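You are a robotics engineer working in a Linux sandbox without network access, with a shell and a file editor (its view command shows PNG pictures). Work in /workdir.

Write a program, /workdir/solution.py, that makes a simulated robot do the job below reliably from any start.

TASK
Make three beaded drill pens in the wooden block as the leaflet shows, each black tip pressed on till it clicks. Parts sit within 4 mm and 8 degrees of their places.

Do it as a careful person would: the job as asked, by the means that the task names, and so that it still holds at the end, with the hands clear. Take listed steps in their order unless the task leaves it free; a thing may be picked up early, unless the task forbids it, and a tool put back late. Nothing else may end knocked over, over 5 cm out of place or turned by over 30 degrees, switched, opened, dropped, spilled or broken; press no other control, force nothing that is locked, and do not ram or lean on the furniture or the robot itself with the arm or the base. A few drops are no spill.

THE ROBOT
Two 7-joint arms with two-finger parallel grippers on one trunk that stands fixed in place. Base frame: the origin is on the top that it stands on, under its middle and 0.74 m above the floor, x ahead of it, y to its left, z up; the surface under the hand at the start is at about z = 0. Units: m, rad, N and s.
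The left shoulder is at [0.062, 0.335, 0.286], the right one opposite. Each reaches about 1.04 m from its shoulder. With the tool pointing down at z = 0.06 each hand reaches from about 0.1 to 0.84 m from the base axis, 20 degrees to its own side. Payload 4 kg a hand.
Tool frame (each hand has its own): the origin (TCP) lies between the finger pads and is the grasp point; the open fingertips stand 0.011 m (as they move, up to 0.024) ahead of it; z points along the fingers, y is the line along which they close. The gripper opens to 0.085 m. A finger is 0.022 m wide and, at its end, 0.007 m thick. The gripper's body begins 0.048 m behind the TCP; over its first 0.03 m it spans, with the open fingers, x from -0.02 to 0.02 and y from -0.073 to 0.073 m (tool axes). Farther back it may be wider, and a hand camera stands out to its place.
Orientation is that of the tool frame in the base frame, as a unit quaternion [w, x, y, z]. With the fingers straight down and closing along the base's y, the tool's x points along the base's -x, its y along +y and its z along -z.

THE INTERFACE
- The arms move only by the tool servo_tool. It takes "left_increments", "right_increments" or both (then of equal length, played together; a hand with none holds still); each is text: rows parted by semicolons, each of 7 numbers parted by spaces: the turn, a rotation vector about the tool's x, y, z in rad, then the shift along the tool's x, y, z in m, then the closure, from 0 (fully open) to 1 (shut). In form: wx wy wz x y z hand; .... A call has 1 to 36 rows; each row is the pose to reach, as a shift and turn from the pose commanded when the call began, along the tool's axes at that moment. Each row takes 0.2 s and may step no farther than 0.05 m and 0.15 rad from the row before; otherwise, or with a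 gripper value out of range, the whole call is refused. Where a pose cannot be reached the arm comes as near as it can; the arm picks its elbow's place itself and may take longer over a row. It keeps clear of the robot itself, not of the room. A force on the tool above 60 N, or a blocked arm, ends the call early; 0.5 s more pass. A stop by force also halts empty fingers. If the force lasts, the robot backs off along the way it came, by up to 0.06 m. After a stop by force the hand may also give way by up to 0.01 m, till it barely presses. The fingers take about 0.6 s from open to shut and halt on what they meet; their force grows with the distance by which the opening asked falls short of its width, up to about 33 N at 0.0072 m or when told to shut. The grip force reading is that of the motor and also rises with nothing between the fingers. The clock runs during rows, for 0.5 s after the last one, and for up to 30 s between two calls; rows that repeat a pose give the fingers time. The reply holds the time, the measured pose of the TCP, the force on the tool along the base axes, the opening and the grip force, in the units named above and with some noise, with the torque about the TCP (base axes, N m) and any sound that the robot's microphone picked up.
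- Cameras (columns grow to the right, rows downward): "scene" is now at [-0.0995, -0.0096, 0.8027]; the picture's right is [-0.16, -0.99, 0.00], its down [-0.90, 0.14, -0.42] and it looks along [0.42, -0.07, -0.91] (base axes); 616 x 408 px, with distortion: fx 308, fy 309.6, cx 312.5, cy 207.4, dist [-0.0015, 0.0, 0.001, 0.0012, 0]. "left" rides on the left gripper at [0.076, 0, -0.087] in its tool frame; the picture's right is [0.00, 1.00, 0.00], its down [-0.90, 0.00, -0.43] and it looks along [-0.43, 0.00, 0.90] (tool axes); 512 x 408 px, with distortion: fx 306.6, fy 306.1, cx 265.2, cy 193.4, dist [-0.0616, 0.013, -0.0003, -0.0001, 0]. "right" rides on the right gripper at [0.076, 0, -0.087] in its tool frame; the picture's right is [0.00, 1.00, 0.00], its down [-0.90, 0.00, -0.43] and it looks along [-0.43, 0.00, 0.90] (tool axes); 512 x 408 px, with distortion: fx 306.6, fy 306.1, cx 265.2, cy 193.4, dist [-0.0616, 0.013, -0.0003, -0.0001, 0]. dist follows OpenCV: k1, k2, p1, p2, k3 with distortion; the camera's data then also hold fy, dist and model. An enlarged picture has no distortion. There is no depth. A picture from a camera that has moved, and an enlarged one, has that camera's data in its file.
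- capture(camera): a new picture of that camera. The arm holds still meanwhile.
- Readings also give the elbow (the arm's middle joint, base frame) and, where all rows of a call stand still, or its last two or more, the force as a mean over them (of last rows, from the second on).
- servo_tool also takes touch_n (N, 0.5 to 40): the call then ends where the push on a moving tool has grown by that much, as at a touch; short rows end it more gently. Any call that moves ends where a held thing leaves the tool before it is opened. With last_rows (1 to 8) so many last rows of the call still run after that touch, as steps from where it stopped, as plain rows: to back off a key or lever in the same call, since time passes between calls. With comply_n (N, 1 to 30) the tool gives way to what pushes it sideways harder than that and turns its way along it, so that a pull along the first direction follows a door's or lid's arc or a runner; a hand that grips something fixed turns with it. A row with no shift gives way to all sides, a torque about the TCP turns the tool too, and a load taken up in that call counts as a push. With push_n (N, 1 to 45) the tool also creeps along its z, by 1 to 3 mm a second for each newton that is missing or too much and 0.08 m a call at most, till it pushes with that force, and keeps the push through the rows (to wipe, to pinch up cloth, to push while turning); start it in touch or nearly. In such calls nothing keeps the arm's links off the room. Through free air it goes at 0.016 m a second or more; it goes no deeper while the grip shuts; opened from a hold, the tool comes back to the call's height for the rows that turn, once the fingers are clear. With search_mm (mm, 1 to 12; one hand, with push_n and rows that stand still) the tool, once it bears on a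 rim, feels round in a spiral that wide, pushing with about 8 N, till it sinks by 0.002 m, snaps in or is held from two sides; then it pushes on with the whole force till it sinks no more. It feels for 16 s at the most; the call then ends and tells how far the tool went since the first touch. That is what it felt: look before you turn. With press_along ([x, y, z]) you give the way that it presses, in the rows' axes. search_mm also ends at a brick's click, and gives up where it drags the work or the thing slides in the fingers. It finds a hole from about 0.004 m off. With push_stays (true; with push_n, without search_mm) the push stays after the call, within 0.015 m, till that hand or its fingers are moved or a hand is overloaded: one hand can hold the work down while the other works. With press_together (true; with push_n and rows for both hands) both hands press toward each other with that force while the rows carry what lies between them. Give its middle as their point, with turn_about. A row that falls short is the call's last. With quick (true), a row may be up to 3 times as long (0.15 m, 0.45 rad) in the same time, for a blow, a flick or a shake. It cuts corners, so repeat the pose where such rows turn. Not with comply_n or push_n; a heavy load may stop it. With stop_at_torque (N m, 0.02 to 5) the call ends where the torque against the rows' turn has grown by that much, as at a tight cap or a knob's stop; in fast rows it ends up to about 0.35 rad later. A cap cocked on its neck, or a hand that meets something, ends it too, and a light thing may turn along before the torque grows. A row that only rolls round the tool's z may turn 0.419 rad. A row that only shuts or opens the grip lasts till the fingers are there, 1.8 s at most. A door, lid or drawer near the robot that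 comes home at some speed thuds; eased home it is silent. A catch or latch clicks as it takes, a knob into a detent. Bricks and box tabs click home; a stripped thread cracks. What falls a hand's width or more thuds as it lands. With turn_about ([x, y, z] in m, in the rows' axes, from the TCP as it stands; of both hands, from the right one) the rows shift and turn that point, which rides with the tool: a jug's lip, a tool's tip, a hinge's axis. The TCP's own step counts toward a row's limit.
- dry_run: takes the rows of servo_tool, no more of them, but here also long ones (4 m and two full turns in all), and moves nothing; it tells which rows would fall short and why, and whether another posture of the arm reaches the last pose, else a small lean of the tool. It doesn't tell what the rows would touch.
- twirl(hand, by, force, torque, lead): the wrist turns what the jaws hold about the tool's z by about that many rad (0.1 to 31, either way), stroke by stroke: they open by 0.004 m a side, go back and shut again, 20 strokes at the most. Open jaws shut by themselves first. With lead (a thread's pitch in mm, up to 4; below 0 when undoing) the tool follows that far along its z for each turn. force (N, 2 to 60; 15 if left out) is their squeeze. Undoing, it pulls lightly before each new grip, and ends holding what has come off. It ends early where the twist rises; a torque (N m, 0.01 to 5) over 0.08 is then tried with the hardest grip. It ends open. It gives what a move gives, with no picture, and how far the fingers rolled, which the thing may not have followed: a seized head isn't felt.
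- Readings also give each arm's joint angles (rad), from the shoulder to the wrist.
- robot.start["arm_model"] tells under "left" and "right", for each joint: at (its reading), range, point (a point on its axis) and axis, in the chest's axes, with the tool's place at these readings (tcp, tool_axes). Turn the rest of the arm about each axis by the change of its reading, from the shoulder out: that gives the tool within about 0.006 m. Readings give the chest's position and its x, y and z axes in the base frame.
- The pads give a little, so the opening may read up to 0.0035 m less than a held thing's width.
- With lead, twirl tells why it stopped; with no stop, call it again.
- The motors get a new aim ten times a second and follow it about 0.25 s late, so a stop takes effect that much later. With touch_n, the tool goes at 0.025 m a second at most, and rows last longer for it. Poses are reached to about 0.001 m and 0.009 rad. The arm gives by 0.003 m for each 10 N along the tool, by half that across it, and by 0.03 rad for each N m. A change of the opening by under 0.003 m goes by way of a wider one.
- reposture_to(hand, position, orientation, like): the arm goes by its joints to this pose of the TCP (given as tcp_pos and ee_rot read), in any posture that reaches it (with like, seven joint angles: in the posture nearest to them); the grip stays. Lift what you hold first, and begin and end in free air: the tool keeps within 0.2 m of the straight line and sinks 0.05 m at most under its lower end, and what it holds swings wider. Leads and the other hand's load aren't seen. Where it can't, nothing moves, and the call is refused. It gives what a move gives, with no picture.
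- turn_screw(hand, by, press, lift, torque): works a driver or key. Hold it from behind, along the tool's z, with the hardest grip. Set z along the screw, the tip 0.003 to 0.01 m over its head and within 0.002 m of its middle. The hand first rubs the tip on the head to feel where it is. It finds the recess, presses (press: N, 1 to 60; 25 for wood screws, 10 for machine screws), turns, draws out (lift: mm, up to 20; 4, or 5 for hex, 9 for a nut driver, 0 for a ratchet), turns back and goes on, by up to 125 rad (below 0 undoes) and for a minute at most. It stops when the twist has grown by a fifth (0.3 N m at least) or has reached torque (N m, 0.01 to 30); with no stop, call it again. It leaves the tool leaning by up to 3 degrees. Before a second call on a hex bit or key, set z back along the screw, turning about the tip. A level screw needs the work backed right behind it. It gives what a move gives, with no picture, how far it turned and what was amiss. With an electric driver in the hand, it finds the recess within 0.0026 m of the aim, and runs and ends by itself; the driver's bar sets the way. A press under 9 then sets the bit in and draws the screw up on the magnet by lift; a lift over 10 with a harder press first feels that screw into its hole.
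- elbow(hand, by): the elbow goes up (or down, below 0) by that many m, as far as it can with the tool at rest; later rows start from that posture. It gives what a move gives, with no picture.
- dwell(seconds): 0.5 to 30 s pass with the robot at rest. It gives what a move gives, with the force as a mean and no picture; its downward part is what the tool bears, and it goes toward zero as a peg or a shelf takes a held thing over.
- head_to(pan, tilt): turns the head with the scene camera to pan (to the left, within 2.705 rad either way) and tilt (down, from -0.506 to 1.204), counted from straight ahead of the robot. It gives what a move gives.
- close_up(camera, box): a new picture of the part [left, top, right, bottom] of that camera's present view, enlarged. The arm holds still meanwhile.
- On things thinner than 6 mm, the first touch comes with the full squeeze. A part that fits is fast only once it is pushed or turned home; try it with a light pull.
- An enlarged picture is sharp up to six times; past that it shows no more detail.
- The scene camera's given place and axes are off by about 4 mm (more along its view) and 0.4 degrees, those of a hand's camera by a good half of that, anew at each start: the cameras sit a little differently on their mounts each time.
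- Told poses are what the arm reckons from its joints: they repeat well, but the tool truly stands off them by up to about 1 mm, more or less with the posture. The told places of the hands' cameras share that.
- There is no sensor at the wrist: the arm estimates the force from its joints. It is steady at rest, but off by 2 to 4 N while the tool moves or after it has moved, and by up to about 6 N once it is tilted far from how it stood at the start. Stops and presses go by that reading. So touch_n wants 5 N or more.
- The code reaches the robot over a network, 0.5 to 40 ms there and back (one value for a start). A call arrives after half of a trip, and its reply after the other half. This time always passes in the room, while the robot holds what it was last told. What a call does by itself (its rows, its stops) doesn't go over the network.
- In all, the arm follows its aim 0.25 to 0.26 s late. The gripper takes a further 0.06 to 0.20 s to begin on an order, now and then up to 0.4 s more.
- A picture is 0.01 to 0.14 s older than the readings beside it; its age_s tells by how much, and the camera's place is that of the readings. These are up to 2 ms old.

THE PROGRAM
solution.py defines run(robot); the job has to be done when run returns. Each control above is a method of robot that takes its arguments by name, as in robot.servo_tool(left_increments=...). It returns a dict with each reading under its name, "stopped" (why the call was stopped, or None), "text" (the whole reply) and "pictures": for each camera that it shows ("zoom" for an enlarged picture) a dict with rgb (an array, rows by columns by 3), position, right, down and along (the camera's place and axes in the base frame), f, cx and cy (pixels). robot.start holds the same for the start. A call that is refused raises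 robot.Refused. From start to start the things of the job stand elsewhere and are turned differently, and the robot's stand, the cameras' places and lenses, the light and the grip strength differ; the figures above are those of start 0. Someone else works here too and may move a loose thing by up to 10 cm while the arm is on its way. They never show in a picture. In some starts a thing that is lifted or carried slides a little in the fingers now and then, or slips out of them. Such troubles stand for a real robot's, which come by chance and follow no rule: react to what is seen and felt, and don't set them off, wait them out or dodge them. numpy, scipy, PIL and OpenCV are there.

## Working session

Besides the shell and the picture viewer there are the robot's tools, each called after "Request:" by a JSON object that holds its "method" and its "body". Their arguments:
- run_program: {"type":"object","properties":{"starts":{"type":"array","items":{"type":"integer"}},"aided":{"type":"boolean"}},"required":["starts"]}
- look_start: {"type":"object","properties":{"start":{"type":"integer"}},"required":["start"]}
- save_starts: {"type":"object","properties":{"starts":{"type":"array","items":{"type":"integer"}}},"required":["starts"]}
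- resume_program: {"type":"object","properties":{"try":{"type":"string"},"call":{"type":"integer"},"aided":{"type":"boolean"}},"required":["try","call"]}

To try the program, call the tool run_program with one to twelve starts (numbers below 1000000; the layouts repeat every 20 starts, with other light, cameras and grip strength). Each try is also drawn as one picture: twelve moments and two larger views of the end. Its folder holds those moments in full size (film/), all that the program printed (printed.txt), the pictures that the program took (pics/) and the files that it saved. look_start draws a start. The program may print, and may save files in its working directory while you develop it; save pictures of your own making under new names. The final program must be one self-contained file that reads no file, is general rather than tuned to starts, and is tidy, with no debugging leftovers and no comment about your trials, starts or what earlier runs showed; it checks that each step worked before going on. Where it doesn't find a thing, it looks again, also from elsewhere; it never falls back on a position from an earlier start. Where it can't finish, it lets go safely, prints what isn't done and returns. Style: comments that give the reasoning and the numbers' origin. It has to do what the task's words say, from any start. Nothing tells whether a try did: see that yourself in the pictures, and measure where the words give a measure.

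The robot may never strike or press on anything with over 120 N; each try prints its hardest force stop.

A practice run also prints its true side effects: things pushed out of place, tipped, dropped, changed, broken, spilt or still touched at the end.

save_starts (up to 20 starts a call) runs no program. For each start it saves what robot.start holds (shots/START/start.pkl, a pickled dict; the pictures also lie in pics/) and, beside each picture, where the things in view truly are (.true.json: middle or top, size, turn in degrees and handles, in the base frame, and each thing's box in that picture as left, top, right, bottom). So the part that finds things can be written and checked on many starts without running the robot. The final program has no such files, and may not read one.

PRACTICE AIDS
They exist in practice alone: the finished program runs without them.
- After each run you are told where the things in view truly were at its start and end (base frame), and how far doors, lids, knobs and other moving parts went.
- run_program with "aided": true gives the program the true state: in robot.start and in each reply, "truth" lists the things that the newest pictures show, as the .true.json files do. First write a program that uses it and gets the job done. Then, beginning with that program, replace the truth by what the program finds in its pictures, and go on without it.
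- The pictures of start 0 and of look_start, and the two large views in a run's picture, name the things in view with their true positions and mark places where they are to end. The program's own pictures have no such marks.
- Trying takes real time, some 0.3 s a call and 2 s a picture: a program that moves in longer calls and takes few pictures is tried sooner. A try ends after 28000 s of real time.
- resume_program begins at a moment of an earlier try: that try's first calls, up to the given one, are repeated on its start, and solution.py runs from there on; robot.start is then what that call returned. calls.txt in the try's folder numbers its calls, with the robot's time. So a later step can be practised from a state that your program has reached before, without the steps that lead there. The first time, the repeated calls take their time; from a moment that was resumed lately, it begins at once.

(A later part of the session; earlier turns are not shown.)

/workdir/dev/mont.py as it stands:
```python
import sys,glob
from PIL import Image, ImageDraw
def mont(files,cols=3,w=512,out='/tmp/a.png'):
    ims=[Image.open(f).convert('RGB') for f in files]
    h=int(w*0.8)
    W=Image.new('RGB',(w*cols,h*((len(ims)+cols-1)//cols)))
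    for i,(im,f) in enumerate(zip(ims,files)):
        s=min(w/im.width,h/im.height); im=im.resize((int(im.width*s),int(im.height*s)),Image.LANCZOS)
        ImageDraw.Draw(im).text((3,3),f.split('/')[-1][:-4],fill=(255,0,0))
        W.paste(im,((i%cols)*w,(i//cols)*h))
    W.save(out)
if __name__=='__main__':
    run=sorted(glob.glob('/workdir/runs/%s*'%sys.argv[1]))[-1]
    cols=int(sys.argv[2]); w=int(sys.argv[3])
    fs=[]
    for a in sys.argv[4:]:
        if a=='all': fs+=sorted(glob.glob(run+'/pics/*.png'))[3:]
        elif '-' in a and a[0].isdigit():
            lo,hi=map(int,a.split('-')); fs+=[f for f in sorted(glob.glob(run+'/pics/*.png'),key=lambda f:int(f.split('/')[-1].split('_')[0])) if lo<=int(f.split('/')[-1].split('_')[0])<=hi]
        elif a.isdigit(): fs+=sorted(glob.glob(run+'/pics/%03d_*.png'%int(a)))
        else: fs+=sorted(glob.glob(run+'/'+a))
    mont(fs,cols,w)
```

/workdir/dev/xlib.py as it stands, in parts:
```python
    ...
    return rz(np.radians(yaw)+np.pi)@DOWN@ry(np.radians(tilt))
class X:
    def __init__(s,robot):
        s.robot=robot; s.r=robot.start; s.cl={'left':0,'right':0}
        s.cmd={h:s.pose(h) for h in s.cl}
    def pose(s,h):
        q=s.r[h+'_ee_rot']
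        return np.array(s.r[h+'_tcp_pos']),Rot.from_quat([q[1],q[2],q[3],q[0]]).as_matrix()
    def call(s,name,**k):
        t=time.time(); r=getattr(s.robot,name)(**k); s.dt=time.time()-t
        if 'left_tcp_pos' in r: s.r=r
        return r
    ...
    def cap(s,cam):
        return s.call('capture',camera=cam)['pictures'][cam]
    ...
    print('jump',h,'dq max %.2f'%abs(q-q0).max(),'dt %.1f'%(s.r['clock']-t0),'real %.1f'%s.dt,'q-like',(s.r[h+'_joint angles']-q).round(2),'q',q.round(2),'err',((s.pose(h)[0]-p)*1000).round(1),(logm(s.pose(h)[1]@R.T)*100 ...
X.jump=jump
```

```bash
cd /workdir; d=$(ls -d runs/* | tail -1); cat $d/printed.txt | head -8 | cut -c1-300; ls $d/pics | grep png | tr '\n' ' '
```

```text
jump right dq max 5.30 dt 16.0 real 10.4 q-like [ 0.1  -0.05  0.07  0.03  0.05 -0.01 -0.02] q [ 1.1   0.29  1.5   1.65 -0.29  1.48 -2.72] err [ 0.1 -0.5 -0.1] [ 2. -0.  6.] None
jump left dq max 2.85 dt 8.9 real 6.1 q-like [ 0.03 -0.    0.04  0.   -0.   -0.    0.  ] q [ 0.42  0.04 -0.    1.84  0.    1.26 -0.42] err [-0.2 -0.7 -0.2] [-2. -2.  2.] None
clock: 24.9
left_tcp_pos: [0.3498, 0.1993, 0.2998]
left_ee_rot: [0.001, 1.0, 0.001, 0.001]
left_wrist_force: [0.4, 0.8, -0.1]
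left_ft_torque: [-0.05, -0.04, 0.05]
left_gripper_width: 0.0852
000_left.png 000_right.png 000_scene.png 005_left.png 006_zoom.png 007_zoom.png 008_zoom.png 010_left.png 011_zoom.png 012_left.png 013_zoom.png 016_left.png 017_zoom.png 018_zoom.png 020_left.png 021_zoom.png 023_left.png 024_zoom.png 027_left.png 030_left.png 032_left.png 035_right.png 038_right.png 044_right.png 047_right.png 049_right.png 050_zoom.png 052_right.png 053_zoom.png 056_right.png 057_zoom.png 059_right.png 060_zoom.png 062_right.png 063_zoom.png 064_left.png 
```

```bash
cd /workdir; python3 dev/mont.py 005 3 512 6 7 8 11 13 17 18 21 24; cp /tmp/a.png /tmp/b.png; python3 dev/mont.py 005 3 512 27 30 32 35 38 44 47 50 60
```

```text
(no output)
```

View /tmp/b.png

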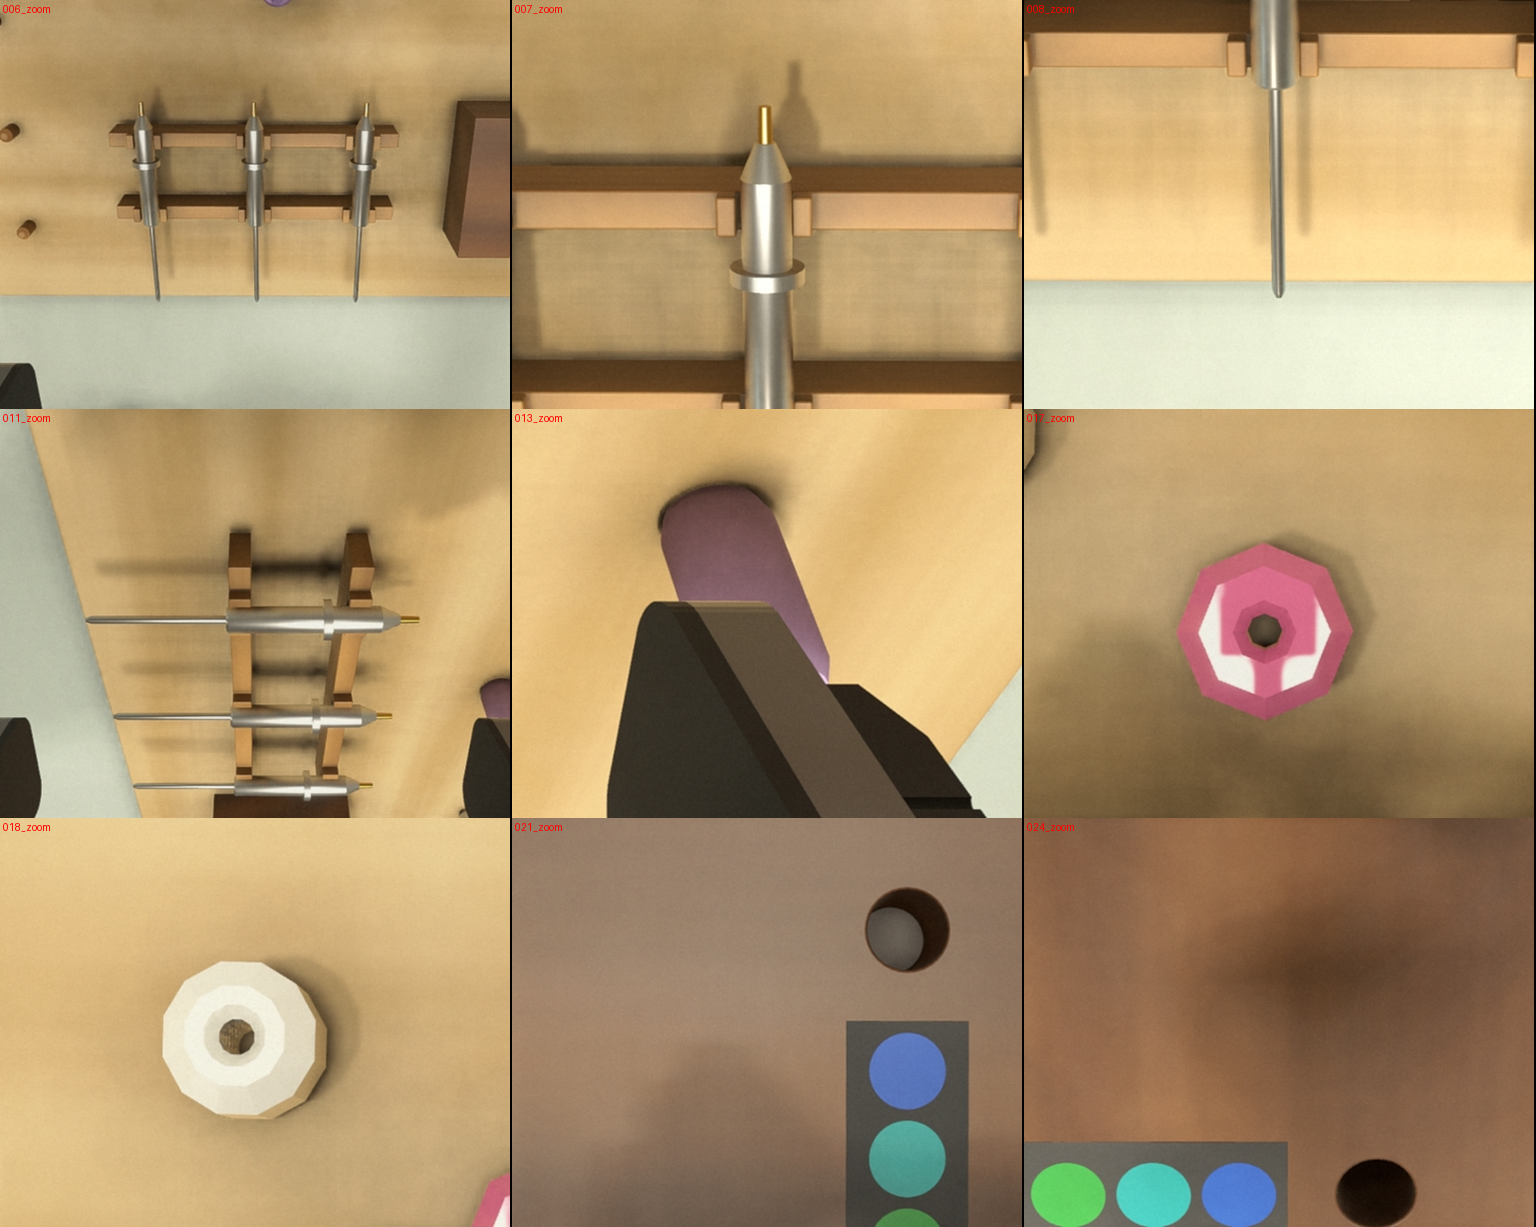

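View /tmp/a.png

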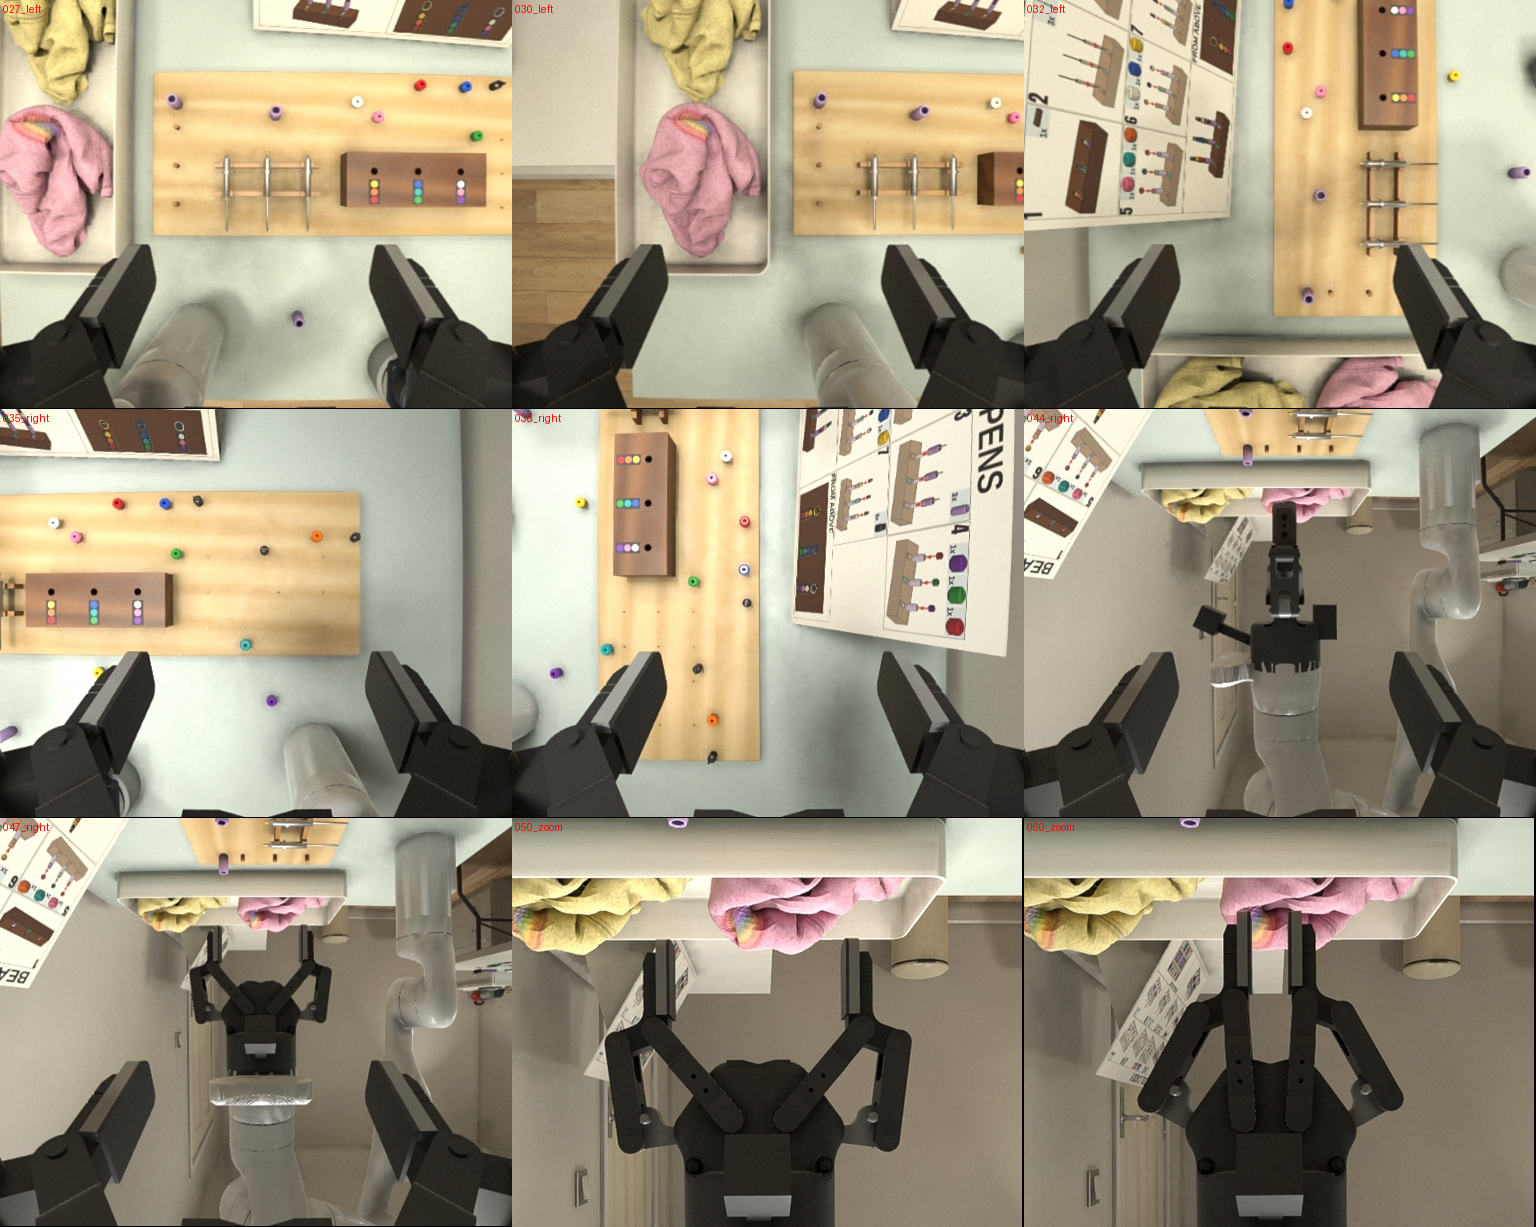

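```bash
cd /workdir; grep -n -i -E "refus|no ik" runs/005_start0/printed.txt; cat > dev/dl.py <<'EOF'
import json,glob,numpy as np,cv2
from PIL import Image
np.set_printoptions(precision=4, suppress=True, linewidth=160)
def rundir(r): return sorted(glob.glob('/workdir/runs/%s*'%r))[-1]
def load(r,n=None):
    f=r if n is None else glob.glob(rundir(r)+'/pics/%03d_*.png'%n)[0]
    d=json.load(open(f[:-4]+'.json')); d={k:(np.array(v) if isinstance(v,list) else v) for k,v in d.items()}
    d['rgb']=np.array(Image.open(f).convert('RGB')); return d
def ray(p,u,v):
    K=np.array([[p['f'],0,p['cx']],[0,p.get('fy',p['f']),p['cy']],[0,0,1]])
    x,y=cv2.undistortPoints(np.array([[[u,v]]],float),K,np.array(p.get('dist',np.zeros(5)),float))[0,0]
    return p['along']+x*p['right']+y*p['down']
def onp(p,u,v,z,ax=2):
    d=ray(p,u,v); return (p['position']+d*(z-p['position'][ax])/d[ax])*1000
def tri(*obs):
    A=np.zeros((3,3));b=np.zeros(3)
    for p,u,v in obs:
        d=ray(p,u,v); d/=np.linalg.norm(d); M=np.eye(3)-np.outer(d,d); A+=M; b+=M@p['position']
    return np.linalg.solve(A,b)*1000
EOF
cat > /tmp/g.py <<'EOF'
exec(open('/workdir/dev/dl.py').read())
np.set_printoptions(precision=1)
L=lambda n:load('005',n)
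p=L(7)
for n,u,v in (('nib end',253,106),('nib base',253,143),('cone base',254,182),('collar L',218,273),('collar R',293,273),('body L',229,220),('body R',279,220),('nibL',247,120),('nibR',259,120),('coneL',244,144),('coneR',264,144)): print(n,onp(p,u,v,0.034))
print('collar top',onp(p,255,274,0.0415),onp(p,255,292,0.0415))
print('cheek',onp(p,206,198,0.034),onp(p,222,235,0.034),onp(p,283,198,0.034),onp(p,300,235,0.034), 'rail',onp(p,100,193,0.029),onp(p,100,228,0.029))
p=L(8)
for n,u,v in (('body end',252,88),('rod tip',255,297),('rodL',246,200),('rodR',260,200)): print(n,onp(p,u,v,0.034))
print('rail',onp(p,100,34,0.029),onp(p,100,67,0.029))
p=L(11)
for n,u,v in (('tip',86,211),('body end',228,211),('collar',323,211),('collar',334,211),('cone',385,211),('nib',401,211),('end',419,211)): print(n,onp(p,u,v,0.034))
print('rail end',onp(p,230,124,0.009),onp(p,250,124,0.009),onp(p,229,158,0.029),onp(p,251,158,0.029),onp(p,373,158,0.029),onp(p,351,158,0.029))
p=L(6); print('rail ends',onp(p,109,135,0.029),onp(p,398,135,0.029))
p=L(17); print('pink',[onp(p,u,v,0.0195) for u,v in ((153,222),(329,222))],[onp(p,u,v,0.022) for u,v in ((174,222),(307,222),(208,222),(273,222))],[onp(p,u,v,0.020) for u,v in ((223,222),(258,222))])
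p=L(18); print('white',[onp(p,u,v,0.021) for u,v in ((163,215),(316,215))],[onp(p,u,v,0.024) for u,v in ((184,215),(286,215),(204,215),(267,215))],[onp(p,u,v,0.022) for u,v in ((219,218),(254,218))])
a,b=L(21),L(24)
h=tri((a,395,111),(b,380,375)); print('hole',h); z=h[2]/1000
print([onp(a,u,v,z) for u,v in ((353,111),(438,111),(395,253),(395,341),(357,253),(433,253),(334,203),(456,203))])
a,b,c,d,e=L(27),L(30),L(32),L(35),L(38)
print('board',onp(a,154,73,0.009),onp(a,153,235,0.009),onp(d,360,83,0.009),onp(d,360,245,0.009))
print('block',onp(a,347,153,z),onp(a,347,206,z),onp(a,486,153,z),onp(a,486,206,z),onp(d,166,165,z),onp(d,166,218,z),'holes',[onp(a,u,171,z) for u in (374,418,461)])
print('pegs',[tri((a,177,v),(b,306,v)) for v in (127,165,204)])
print('tray',tri((a,119,262),(b,257,262)),onp(a,129,100,0),onp(b,103,262,0.07))
print('leaflet',onp(a,254,29,0),onp(d,220,51,0),onp(e,281,211,0),onp(c,204,217,0))
s=load('/workdir/shots/0/pics/000_scene.png')
print('leaflet top',tri((s,335.5,27),(e,495,246)), 'bottom',onp(s,206,145,0),onp(s,336,134,0))
print('table',onp(s,430,68,0),onp(s,532,299,0),onp(s,24,383,0),onp(d,462,100,0))
print('pins',[onp(e,u,v,0.009) for u,v in ((112,203),(147,203),(183,203),(147,316))])
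# gripper
g=L(44); print('grip side',g['position'])
for n,u,v in (('cam',170,211),('cam',182,196),('cam',202,209),('cam',189,226),('box',312,196),('box',312,230),('vision',186,262),('vision',187,277),('vision',228,250),('body',228,230),('body',294,230),('wrist',230,290),('wrist',294,290),('tipL',249,95),('tipR',271,95),('kn',243,170),('kn',280,170)): print(n,onp(g,u,v,0.12,1)-[350,120,220])
g=L(60)
for n,u,v in (('tip in',225,93),('tip in',265,93),('tip out',213,93),('back',200,108),('back',198,175),('link',165,185),('link',114,283),('palm',245,243),('body',165,390),('pad end',225,168)): print(n,onp(g,u,v,0.12,1)-[350,120,220])
g=L(50)
for n,u,v in (('tip in',163,122),('back',132,135),('link',94,220),('link',108,330),('palm',245,243)): print(n,onp(g,u,v,0.12,1)-[350,120,220])
g=L(47); print('vision',onp(g,208,272,0.07,1)-[350,120,220],onp(g,313,272,0.07,1)-[350,120,220])
print('base',[onp(L(44),u,v,0.33,1) for u,v in ((397,60),(455,60),(452,200),(385,215))])
EOF
python3 /tmp/g.py
```

```text
10:no ik [0.2557 0.215  0.143 ]
12:no ik [0.3735 0.202  0.119 ]
nib end [345.6 216.1  34. ]
nib base [338.4 216.3  34. ]
cone base [330.7 216.2  34. ]
collar L [312.1 223.7  34. ]
collar R [312.1 208.7  34. ]
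body L [323.  221.3  34. ]
body R [323.  211.4  34. ]
nibL [342.9 217.3  34. ]
nibR [342.9 215.   34. ]
coneL [338.2 218.   34. ]
coneR [338.2 214.1  34. ]
collar top [314.3 216.   41.5] [310.6 216.   41.5]
cheek [327.5 225.7  34. ] [319.9 222.7  34. ] [327.5 210.5  34. ] [320.  207.2  34. ] rail [327.  247.2  29. ] [319.8 247.6  29. ]
body end [273.7 216.2  34. ]
rod tip [223.5 216.4  34. ]
rodL [247.5 217.9  34. ]
rodR [247.5 214.9  34. ]
rail [283.7 248.   29. ] [276.3 248.4  29. ]
tip [222.8 272.5  34. ]
body end [275.1 272.4  34. ]
collar [310.2 272.4  34. ]
collar [314.2 272.4  34. ]
cone [333.1 272.4  34. ]
nib [339.  272.4  34. ]
end [345.6 272.4  34. ]
rail end [275.8 293.3   9. ] [283.2 293.3   9. ] [276.  293.8  29. ] [283.7 293.8  29. ] [326.3 293.8  29. ] [318.6 293.8  29. ]
rail ends [326.3 296.8  29. ] [326.7 137.4  29. ]
pink [array([400.1,  53.4,  19.5]), array([400.2,  34.3,  19.5])] [array([400.2,  51. ,  22. ]), array([400.2,  36.7,  22. ]), array([400.2,  47.4,  22. ]), array([400.2,  40.4,  22. ])] [array([400.2,  45.8,  20. ]), array([400.2,  42. ,  20. ])]
white [array([423. ,  86.7,  21. ]), array([423.1,  69.9,  21. ])] [array([422.7,  83.8,  24. ]), array([422.8,  72.8,  24. ]), array([422.7,  81.6,  24. ]), array([422.8,  74.8,  24. ])] [array([422.6,  80.4,  22. ]), array([422.6,  76.6,  22. ])]
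hole [314.5  -2.5  54.1]
[array([313.1,   2.9,  54.1]), array([313.1,  -8.1,  54.1]), array([294.7,  -2.6,  54.1]), array([283.3,  -2.6,  54.1]), array([294.7,   2.3,  54.1]), array([294.7,  -7.5,  54.1]), array([301.1,   5.3,  54.1]), array([301.2, -10.5,  54.1])]
board [471.8 396.6   9. ] [213.9 396.9   9. ] [ 475.5 -399.4    9. ] [ 218.5 -399.9    9. ]
block [338.6 102.5  54.1] [262.6 102.3  54.1] [ 340.6 -105.4   54.1] [ 262.4 -105.6   54.1] [ 340.5 -107.9   54.1] [ 264.7 -107.9   54.1] holes [array([313. ,  63.2,  54.1]), array([313.3,  -1.7,  54.1]), array([313.8, -66.7,  54.1])]
pegs [array([383. , 356.9,  15.3]), array([323.8, 356.9,  14.3]), array([263. , 356.9,  14.2])]
tray [180.3 432.1  51.2] [431.5 440.4   0. ] [183.6 647.   70. ]
leaflet [547.3 237.9   0. ] [ 529.6 -176.2    0. ] [ 524.7 -178.3    0. ] [547.9 237.8   0. ]
leaflet top [ 691.6 -195.4  241.8] bottom [538.9 232.5   0. ] [ 516.3 -183.9    0. ]
table [ 755.  -577.9    0. ] [ -66.2 -575.3    0. ] [-59.7 651.2   0. ] [ 454.2 -572.4    0. ]
pins [array([ 255.1, -165.6,    9. ]), array([ 312.1, -165.4,    9. ]), array([ 369.9, -165.3,    9. ]), array([ 309.8, -347.4,    9. ])]
grip side [ 0.4 -0.2  0.3]
cam [102.6   0.   98.8]
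cam [89.4  0.  82.6]
cam [67.8  0.  96.7]
cam [ 82.   0. 115.]
box [-50.7   0.   83. ]
box [-50.6   0.  119.8]
vision [ 85.6   0.  154.1]
vision [ 84.7   0.  170.5]
vision [ 40.   0. 141.]
body [ 39.9   0.  119.4]
body [-31.2   0.  119.6]
wrist [ 38.1   0.  184.7]
wrist [-31.1   0.  185. ]
tipL [ 16.8   0.  -26.5]
tipR [ -7.    0.  -26.4]
kn [23.5  0.  54.8]
kn [-16.3   0.   54.9]
tip in [ 15.4   0.  -27.6]
tip in [ -4.6   0.  -27.5]
tip out [ 21.3   0.  -27.6]
back [ 27.9   0.  -20.1]
back [29.   0.  13.3]
link [45.4  0.  18.2]
link [71.  0. 67.]
palm [ 5.6  0.  47.3]
body [ 45.8   0.  120.5]
pad end [15.5  0.   9.8]
tip in [ 46.3   0.  -13.2]
back [61.8  0.  -6.7]
link [80.9  0.  35.6]
link [74.1  0.  90.5]
palm [ 5.6  0.  47.3]
vision [ 52.5 -50.  152. ] [-43.8 -50.  152.3]
base [array([110.8, 330. ,  60.6]), array([  2.3, 330. ,  58.2]), array([ 12.1, 330. , 313.5]), array([135.9, 330. , 339.6])]
```

```bash
cd /workdir
cat > /tmp/g.py <<'EOF'
exec(open('/workdir/dev/dl.py').read())
W=np.zeros((4*300,5*390,3),np.uint8)
for s in range(20):
    p=load(f'/workdir/shots/{s}/pics/000_scene.png'); t=json.load(open(f'/workdir/shots/{s}/pics/000_scene.true.json'))['things'][0]['centre']
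    dx,dy=t[0]-0.286,t[1]-0.275
    X,Y=np.meshgrid(0.85-np.arange(300)/300+dx,0.65-np.arange(390)/300+dy,indexing='ij')
    d=np.stack([X,Y,0*X],-1)-p['position']; c=np.stack([d@p['right'],d@p['down'],d@p['along']],-1).reshape(-1,3)
    K=np.array([[p['f'],0,p['cx']],[0,p['fy'],p['cy']],[0,0,1]])
    uv=cv2.projectPoints(c,np.zeros(3),np.zeros(3),K,p['dist'].astype(float))[0].reshape(300,390,2).astype(np.float32)
    im=cv2.remap(p['rgb'],uv[...,0],uv[...,1],cv2.INTER_CUBIC)
    for y in (0.44,-0.575): im[::3,int((0.65-y)*300)]=(255,0,0)
    for x in (0.52,-0.06,0.755): im[int((0.85-x)*300),::3]=(255,0,0)
    cv2.putText(im,f'{s} {dx:.2f} {dy:.2f}',(2,12),0,0.45,(255,255,0))
    W[s//5*300:s//5*300+300,s%5*390:s%5*390+390]=im
Image.fromarray(W).save('/tmp/a.png')
EOF
python3 /tmp/g.py
```

```text
(no output)
```

View /tmp/a.png

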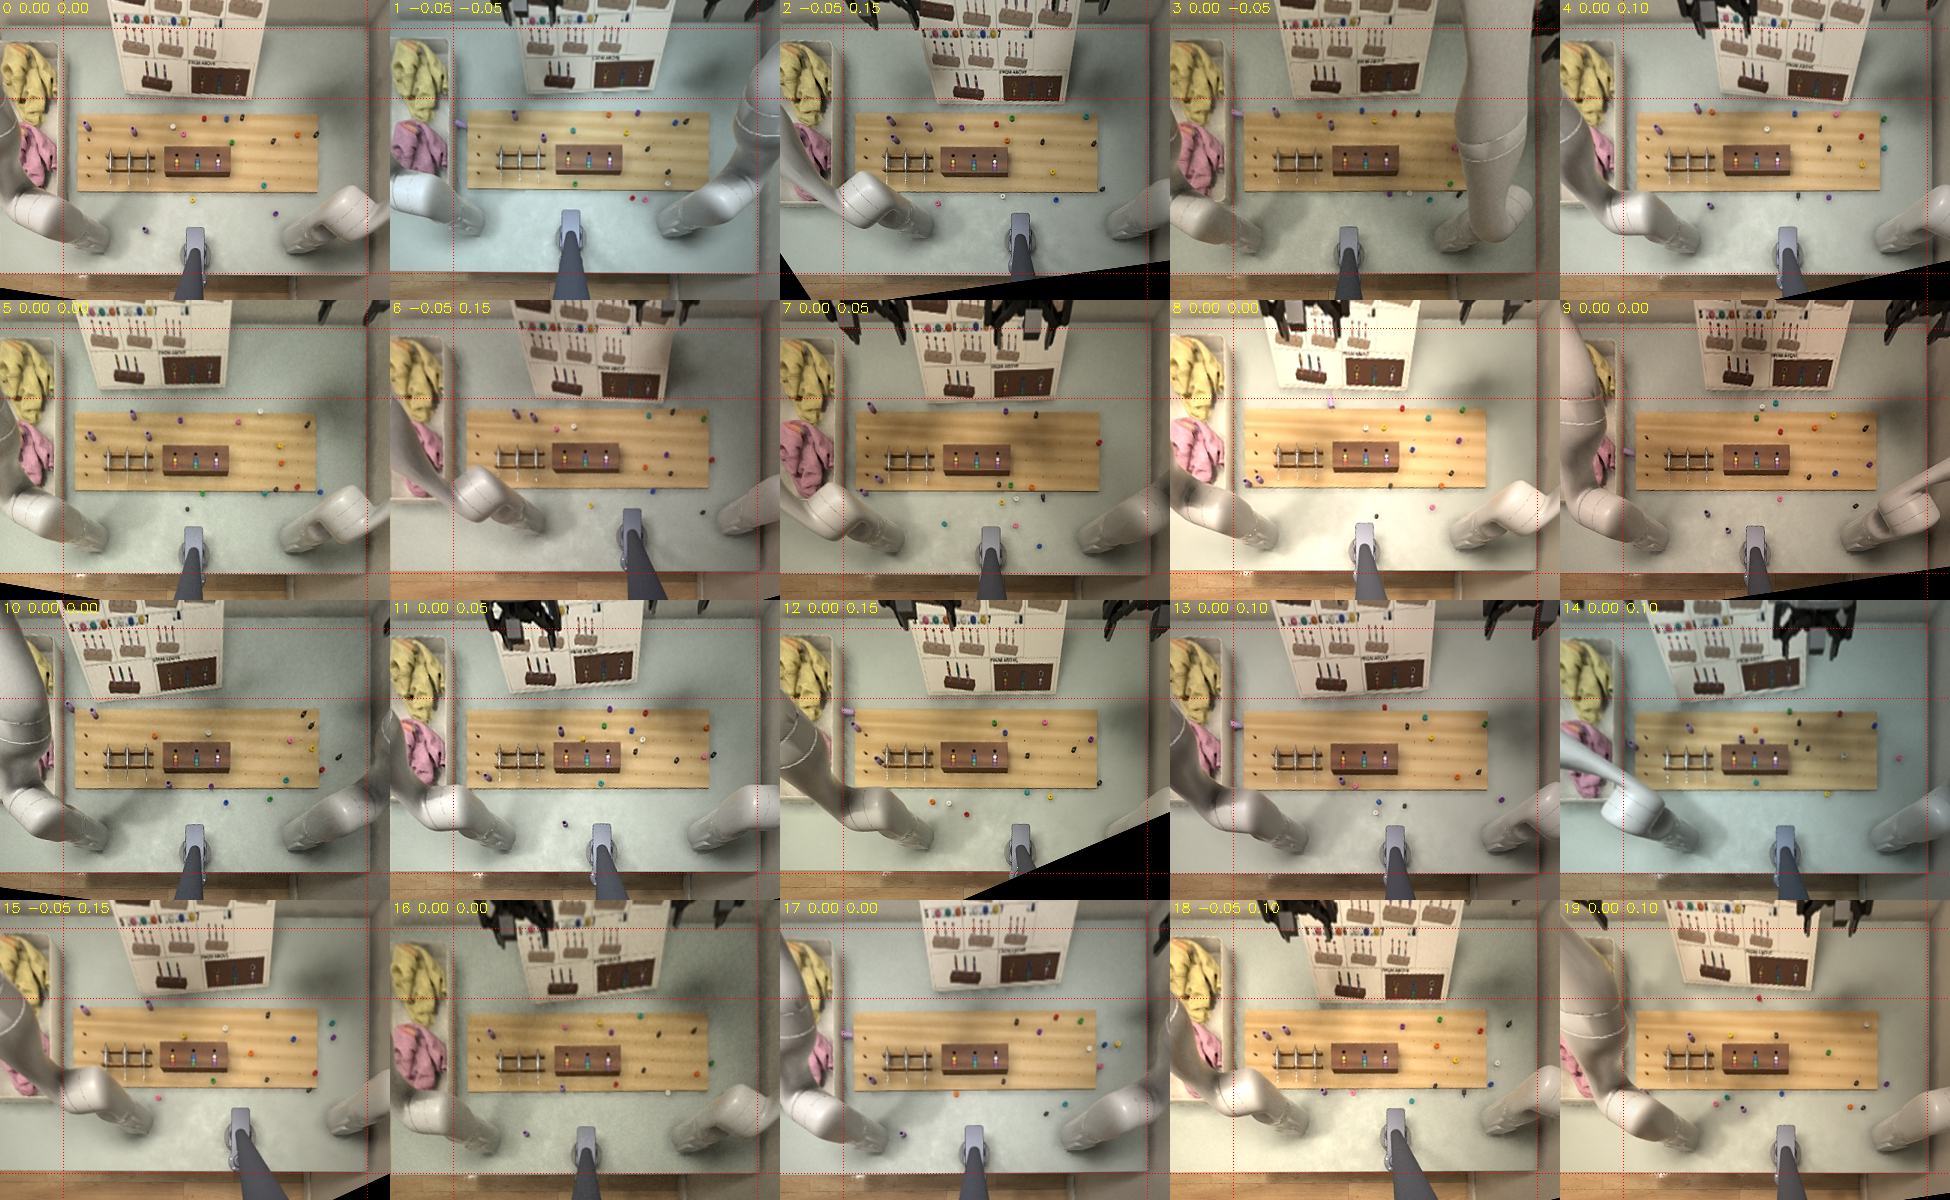

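```bash
cd /workdir; cat > dev/p1_geom.py <<'EOF'


# ------------------------------------------------------------------------------------------------
# Geometry. A pose is a 4 x 4 matrix; most helpers also take stacks of them.
# ------------------------------------------------------------------------------------------------

X, Y, Z = np.eye(3)


def unit(v):
    v = np.asarray(v, float)
    return v / np.maximum(np.linalg.norm(v, axis=-1, keepdims=True), 1e-12)


def wrap(angle, period=2 * np.pi):
    return (angle + period / 2) % period - period / 2


def turn(axis, angle):
    """Rotation matrix about an axis; a stack of them for an array of angles."""
    angle = np.asarray(angle, float)
    vectors = (angle[..., None] * unit(axis)).reshape(-1, 3)
    return Rotation.from_rotvec(vectors).as_matrix().reshape(angle.shape + (3, 3))


def pose(position=(0, 0, 0), rotation=np.eye(3)):
    position, rotation = np.asarray(position, float), np.asarray(rotation, float)
    result = np.zeros(np.broadcast_shapes(position.shape[:-1], rotation.shape[:-2]) + (4, 4))
    result[..., :3, :3], result[..., :3, 3], result[..., 3, 3] = rotation, position, 1
    return result


def apply(frame, points):
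    return np.asarray(points) @ np.swapaxes(frame[..., :3, :3], -1, -2) + frame[..., None, :3, 3]


def shifted(frame, by):
    return pose(frame[..., :3, 3] + by, frame[..., :3, :3])


def frame_along(axis, hint=X):
    """A rotation whose z is the given axis and whose x is as near to the hint as it can be."""
    z = unit(axis)
    y = np.cross(z, hint)
    y = unit(y if np.linalg.norm(y) > 1e-3 else np.cross(z, [0.3, 0.8, 0.5]))
    return np.column_stack([np.cross(y, z), y, z])


def tool_rotation(bearing, tilt=0.0):
    """Fingers down, the camera on the side of this compass bearing; a tilt lifts the camera."""
    return turn(Z, bearing) @ np.diag([1.0, -1.0, -1.0]) @ turn(Y, tilt)


def gap(a, b):
    """Distance and angle between two poses."""
    cosine = (np.einsum("...ij,...ij", a[..., :3, :3], b[..., :3, :3]) - 1) / 2
    return np.linalg.norm(a[..., :3, 3] - b[..., :3, 3], axis=-1), np.arccos(np.clip(cosine, -1, 1))


def straight(a, b, step, angle_step=0.1):
    """Evenly spaced poses after a, up to and including b."""
    distance, angle = gap(a, b)
    count = int(max(distance / step, angle / angle_step)) + 1
    share = np.arange(1, count + 1)[:, None] / count
    change = Rotation.from_matrix(b[:3, :3] @ a[:3, :3].T).as_rotvec()
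    return pose(a[:3, 3] + share * (b[:3, 3] - a[:3, 3]),
                Rotation.from_rotvec(share * change).as_matrix() @ a[:3, :3])
EOF
cat > dev/p2_arm.py <<'EOF'


# ------------------------------------------------------------------------------------------------
# The robot's body. The lengths and signs are those of robot.start["arm_model"] with all joints at
# zero; its sideways offsets of under 7 mm are left out, since this model only judges reach and
# clearance. The hand's outline was measured in pictures that the other hand took of it.
# ------------------------------------------------------------------------------------------------

HANDS = ("left", "right")
SHOULDER = {"left": np.array([0.06, 0.33, 0.2857]), "right": np.array([0.06, -0.33, 0.2857])}
JOINT_SIGN = {"left": np.array([-1, 1, 1, 1, 1, 1, 1]), "right": np.array([1, 1, -1, 1, -1, 1, -1])}
UPPER_ARM, FOREARM, WRIST_TO_TCP = 0.4208, 0.3143, 0.3095
JOINT_LIMIT = np.array([3.054, 2.199, 3.054, 2.530, 3.054, 2.042, 3.054])
JOINT_SPARE = np.array([0.35, 0.15, 0.35, 0.06, 0.35, 0.12, 0.40])
HALF_TURN = np.diag([-1.0, -1.0, 1.0])
FULL_OPENING = 0.085
CAMERA_AT, CAMERA_LOOKS = np.array([0.076, 0, -0.087]), unit([-0.43, 0, 0.903])


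def other(hand):
    return HANDS[1 - HANDS.index(hand)]


def forward(hand, joints):
    """Elbow, wrist and tool pose for joint readings."""
    a = np.moveaxis(np.asarray(joints) * JOINT_SIGN[hand], -1, 0)
    upper = turn(Z, a[0]) @ turn(Y, a[1])
    fore = upper @ turn(Z, a[2]) @ turn(Y, a[3])
    tool = fore @ turn(Z, a[4]) @ turn(Y, a[5]) @ turn(Z, a[6]) @ HALF_TURN
    elbow = SHOULDER[hand] + UPPER_ARM * upper[..., 2]
    wrist = elbow + FOREARM * fore[..., 2]
    return elbow, wrist, pose(wrist + WRIST_TO_TCP * tool[..., 2], tool)


def inverse(hand, tool):
    """Joint readings with the elbow straight above the line from shoulder to wrist, and how far
    (rad) they stay inside their working range; that is negative for a pose out of reach."""
    reach = tool[..., :3, 3] - WRIST_TO_TCP * tool[..., :3, 2] - SHOULDER[hand]
    span = np.linalg.norm(reach, axis=-1)
    bend = np.arccos(np.clip((span**2 - UPPER_ARM**2 - FOREARM**2) / (2 * UPPER_ARM * FOREARM), -1, 1))
    swing = np.arctan2(reach[..., 1], reach[..., 0])
    lean = np.arccos(reach[..., 2] / span) - np.arctan2(FOREARM * np.sin(bend),
                                                        UPPER_ARM + FOREARM * np.cos(bend))
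    rest = np.swapaxes(turn(Z, swing) @ turn(Y, lean + bend), -1, -2) @ tool[..., :3, :3] @ HALF_TURN
    joints = np.stack([swing, lean, 0 * swing, bend, np.arctan2(rest[..., 1, 2], rest[..., 0, 2]),
                       np.arccos(np.clip(rest[..., 2, 2], -1, 1)),
                       np.arctan2(rest[..., 2, 1], -rest[..., 2, 0])], -1) * JOINT_SIGN[hand]
    spare = np.min(JOINT_LIMIT - JOINT_SPARE - np.abs(joints), axis=-1)
    # A stretched elbow or a straight wrist is a singular posture, where joints would have to race.
    return joints, np.minimum(spare, np.minimum(joints[..., 3] - 0.35, joints[..., 5] - 0.35))


def fingertips(opening):
    """How far the fingertips stand ahead of the TCP: they swing on links 57 mm long."""
    return -0.0328 + np.sqrt(0.0572**2 - (np.asarray(opening) / 2 - 0.0056) ** 2)


def hand_spheres(opening):
    """The hand as rows of x, y, z, radius and the berth that each piece is to be given."""
    tip, face = fingertips(opening), opening / 2
    knuckle = np.array([face + 0.020, tip - 0.049])
    spheres = []
    for side in (1, -1):
        for back in (0.0035, 0.008):
            spheres += [(x, side * (face + 0.0035), tip - back, 0.0037, 0.001)
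                        for x in (-0.0078, -0.0026, 0.0026, 0.0078)]
        for back in (0.013, 0.021, 0.029, 0.037):
            spheres += [(x, side * (face + 0.0066), tip - back, 0.007, 0.002) for x in (-0.005, 0.005)]
        for share in (0, 0.33, 0.67, 1):
            y, z = knuckle + share * (np.array([0.057, -0.075]) - knuckle)
            spheres += [(x, side * y, z, 0.014, 0.004) for x in (-0.007, 0.007)]
        spheres += [(0, side * (face + 0.008), tip - 0.050, 0.019, 0.003),
                    (0, side * 0.025, -0.068, 0.024, 0.004),
                    (0.068, side * 0.030, -0.158, 0.025, 0.006)]
    spheres += [(0, 0, z, 0.041, 0.006) for z in (-0.100, -0.130, -0.160, -0.200, -0.240, -0.275)]
    spheres += [(0.085, 0, -0.099, 0.023, 0.006), (0.055, 0, -0.120, 0.014, 0.006),
                (0.066, 0, -0.158, 0.025, 0.006), (-0.036, 0, -0.101, 0.026, 0.004)]
    return np.array(spheres)


def arm_spheres(hand, elbow, wrist):
    """Upper arm and forearm in the same form, in the base frame."""
    share = np.linspace(0, 1, 6)[:, None]
    elbow, wrist = elbow[..., None, :], wrist[..., None, :]
    centres = np.concatenate([SHOULDER[hand] + share * (elbow - SHOULDER[hand]),
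                              elbow + share * (wrist - elbow)], axis=-2)
    return np.concatenate([centres, np.broadcast_to([0.058, 0.012], centres.shape[:-1] + (2,))], -1)


def placed(spheres, frames):
    centres = apply(frames, spheres[:, :3])
    return np.concatenate([centres, np.broadcast_to(spheres[:, 3:], centres.shape[:-1] + (2,))], -1)


def solid(frame, half=(0, 0, 0), radius=0.0):
    """An obstacle: a box with these half sizes, grown all round by the radius."""
    return frame, np.asarray(half, float), radius


def slab(frame, low, high, radius=0.0):
    low, high = np.asarray(low, float), np.asarray(high, float)
    return solid(frame @ pose((low + high) / 2), (high - low) / 2, radius)


def clearance(spheres, solids, enough=0.03):
    """For each set of spheres, the least room that is left beyond their berths."""
    centres, reach = spheres[..., :3], spheres[..., 3] + spheres[..., 4]
    room = np.full(spheres.shape[:-2], enough)
    for frame, half, radius in solids:
        outside = np.abs((centres - frame[:3, 3]) @ frame[:3, :3]) - half
        distance = np.linalg.norm(np.maximum(outside, 0), axis=-1) - radius
        room = np.minimum(room, np.min(distance - reach, axis=-1))
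    return room
EOF
cat > dev/e3.py <<'EOF'
def tp(x,h):
    p,R=x.pose(h); return pose(p,R)
def rows(base,path,cl=0):
    rel=np.linalg.inv(base)@path
    return ';'.join(' '.join('%.5f'%v for v in [*Rotation.from_matrix(T[:3,:3]).as_rotvec(),*T[:3,3],cl]) for T in rel)
def jpath(h,A,B):
    qa,_=inverse(h,A); qb,s=inverse(h,B)
    n=2
    while True:
        P=forward(h,qa+np.linspace(0,1,n)[:,None]*(qb-qa))[2]
        d,a=gap(P[1:],P[:-1])
        if d.max()<0.047 and a.max()<0.14: return P[1:],qb,s
        n+=1
def go(x,h,B):
    P,qb,s=jpath(h,tp(x,h),B); t0=x.r['clock']
    for i in range(0,len(P),20):
        x.call('servo_tool',**{h+'_increments':rows(tp(x,h),P[i:i+20])})
    e=forward(h,qb)[0]; d,a=gap(tp(x,h),B)
    print(h[0],B[:3,3].round(2),'n',len(P),'dt %.1f'%(x.r['clock']-t0),'spare %.2f'%s,'err %.1f %.0f'%(d*1000,a*1000),'dq',(x.r[h+'_joint angles']-qb).round(2),'de',((x.r[h+'_elbow']-e)*1000).round(0),x.r['stopped'])
def run(robot):
    x=X_(robot)
    for h,y in (('right',-0.35),('left',0.3)):
        B=pose([0.40,y,0.35],tool_rotation(0 if h=='left' else 1.57)); q=inverse(h,B)[0]; qq=Rotation.from_matrix(B[:3,:3]).as_quat()
        x.call('reposture_to',hand=h,position=B[:3,3].tolist(),orientation=qq[[3,0,1,2]].tolist(),like=q.tolist())
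    rng=np.random.default_rng(0)
    for h,sg in (('left',1),('right',-1)):
        for k in range(14):
            while True:
                B=pose([rng.uniform(0.2,0.47),sg*rng.uniform(-0.1,0.38),rng.uniform(0.15,0.3)],tool_rotation(rng.uniform(-3.14,3.14),rng.choice([0,0,0.5,-0.5])))
                if inverse(h,B)[1]>0: break
            go(x,h,B)
        go(x,h,pose([0.40,sg*0.35,0.35],tool_rotation(0)))
    go(x,'left',pose([0.22,0.1,0.2],tool_rotation(0,-0.3))); x.cap('left')
    go(x,'left',pose([0.25,0.0,0.25],tool_rotation(0,-0.7))); x.cap('left')
    go(x,'left',pose([0.35,0.22,0.12],tool_rotation(-1.57,-0.4))); x.cap('left')
    go(x,'left',pose([0.40,0.35,0.35],tool_rotation(0)))
    for h,name,P in (('left','trunk',[(x_,0,0.03) for x_ in (0.2,0.16,0.14,0.12,0.1,0.09,0.08,0.07,0.06)]),
                     ('left','trunkside',[(0.02,y_,0.03) for y_ in (-0.2,-0.17,-0.15,-0.13,-0.11,-0.09)]),
                     ('left','obase',[(x_,-0.28,0.03) for x_ in (0.3,0.25,0.22,0.2,0.18,0.16,0.14,0.12)]),
                     ('left','own',[(x_,0.33,0.03) for x_ in (0.4,0.35,0.33,0.32,0.31,0.30,0.29,0.28)])):
        path=np.array([pose(p,tool_rotation(0)) for p in P])
        path=np.concatenate([[shifted(path[0],[0.1,0,0.2])],path])
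        t=time.time(); print(name,robot.dry_run(**{h+'_increments':rows(tp(x,h),path)})['text'],time.time()-t)
EOF
cat > dev/b.sh <<'EOF'
#!/bin/bash
cd /workdir; cat "$@" > solution.py; python3 -m py_compile solution.py
EOF
chmod +x dev/b.sh; sed -i 's/^class X:/class X_:/; s/^X.jump=jump/X_.jump=jump/' dev/xlib.py; echo "Rotation=Rot" >> dev/xlib.py; dev/b.sh dev/xlib.py dev/p1_geom.py dev/p2_arm.py dev/e3.py; python3 -c "
exec(open('solution.py').read())
print(fingertips(np.array([0,0.018,0.03,0.085])))
B=pose([0.3,0.1,0.2],tool_rotation(1,0.4))
for h in HANDS: q,s=inverse(h,B); print(q,s,gap(forward(h,q)[2],B))
print(tool_rotation(np.pi), len(hand_spheres(0.03)))
"
```

```text
[0.0241 0.0243 0.0236 0.0109]
[ 1.0853  0.3199 -0.      1.9409  0.3868  1.1168 -2.298 ] 0.35602374140827076 (np.float64(1.249000902703301e-16), np.float64(0.0))
[ 1.0817  0.315  -0.      1.9485  0.0688  0.4802 -0.1364] 0.13022277790081294 (np.float64(7.97218214573518e-17), np.float64(2.1073424255447017e-08))
[[-1.  0.  0.]
 [ 0.  1.  0.]
 [ 0.  0. -1.]] 64
```

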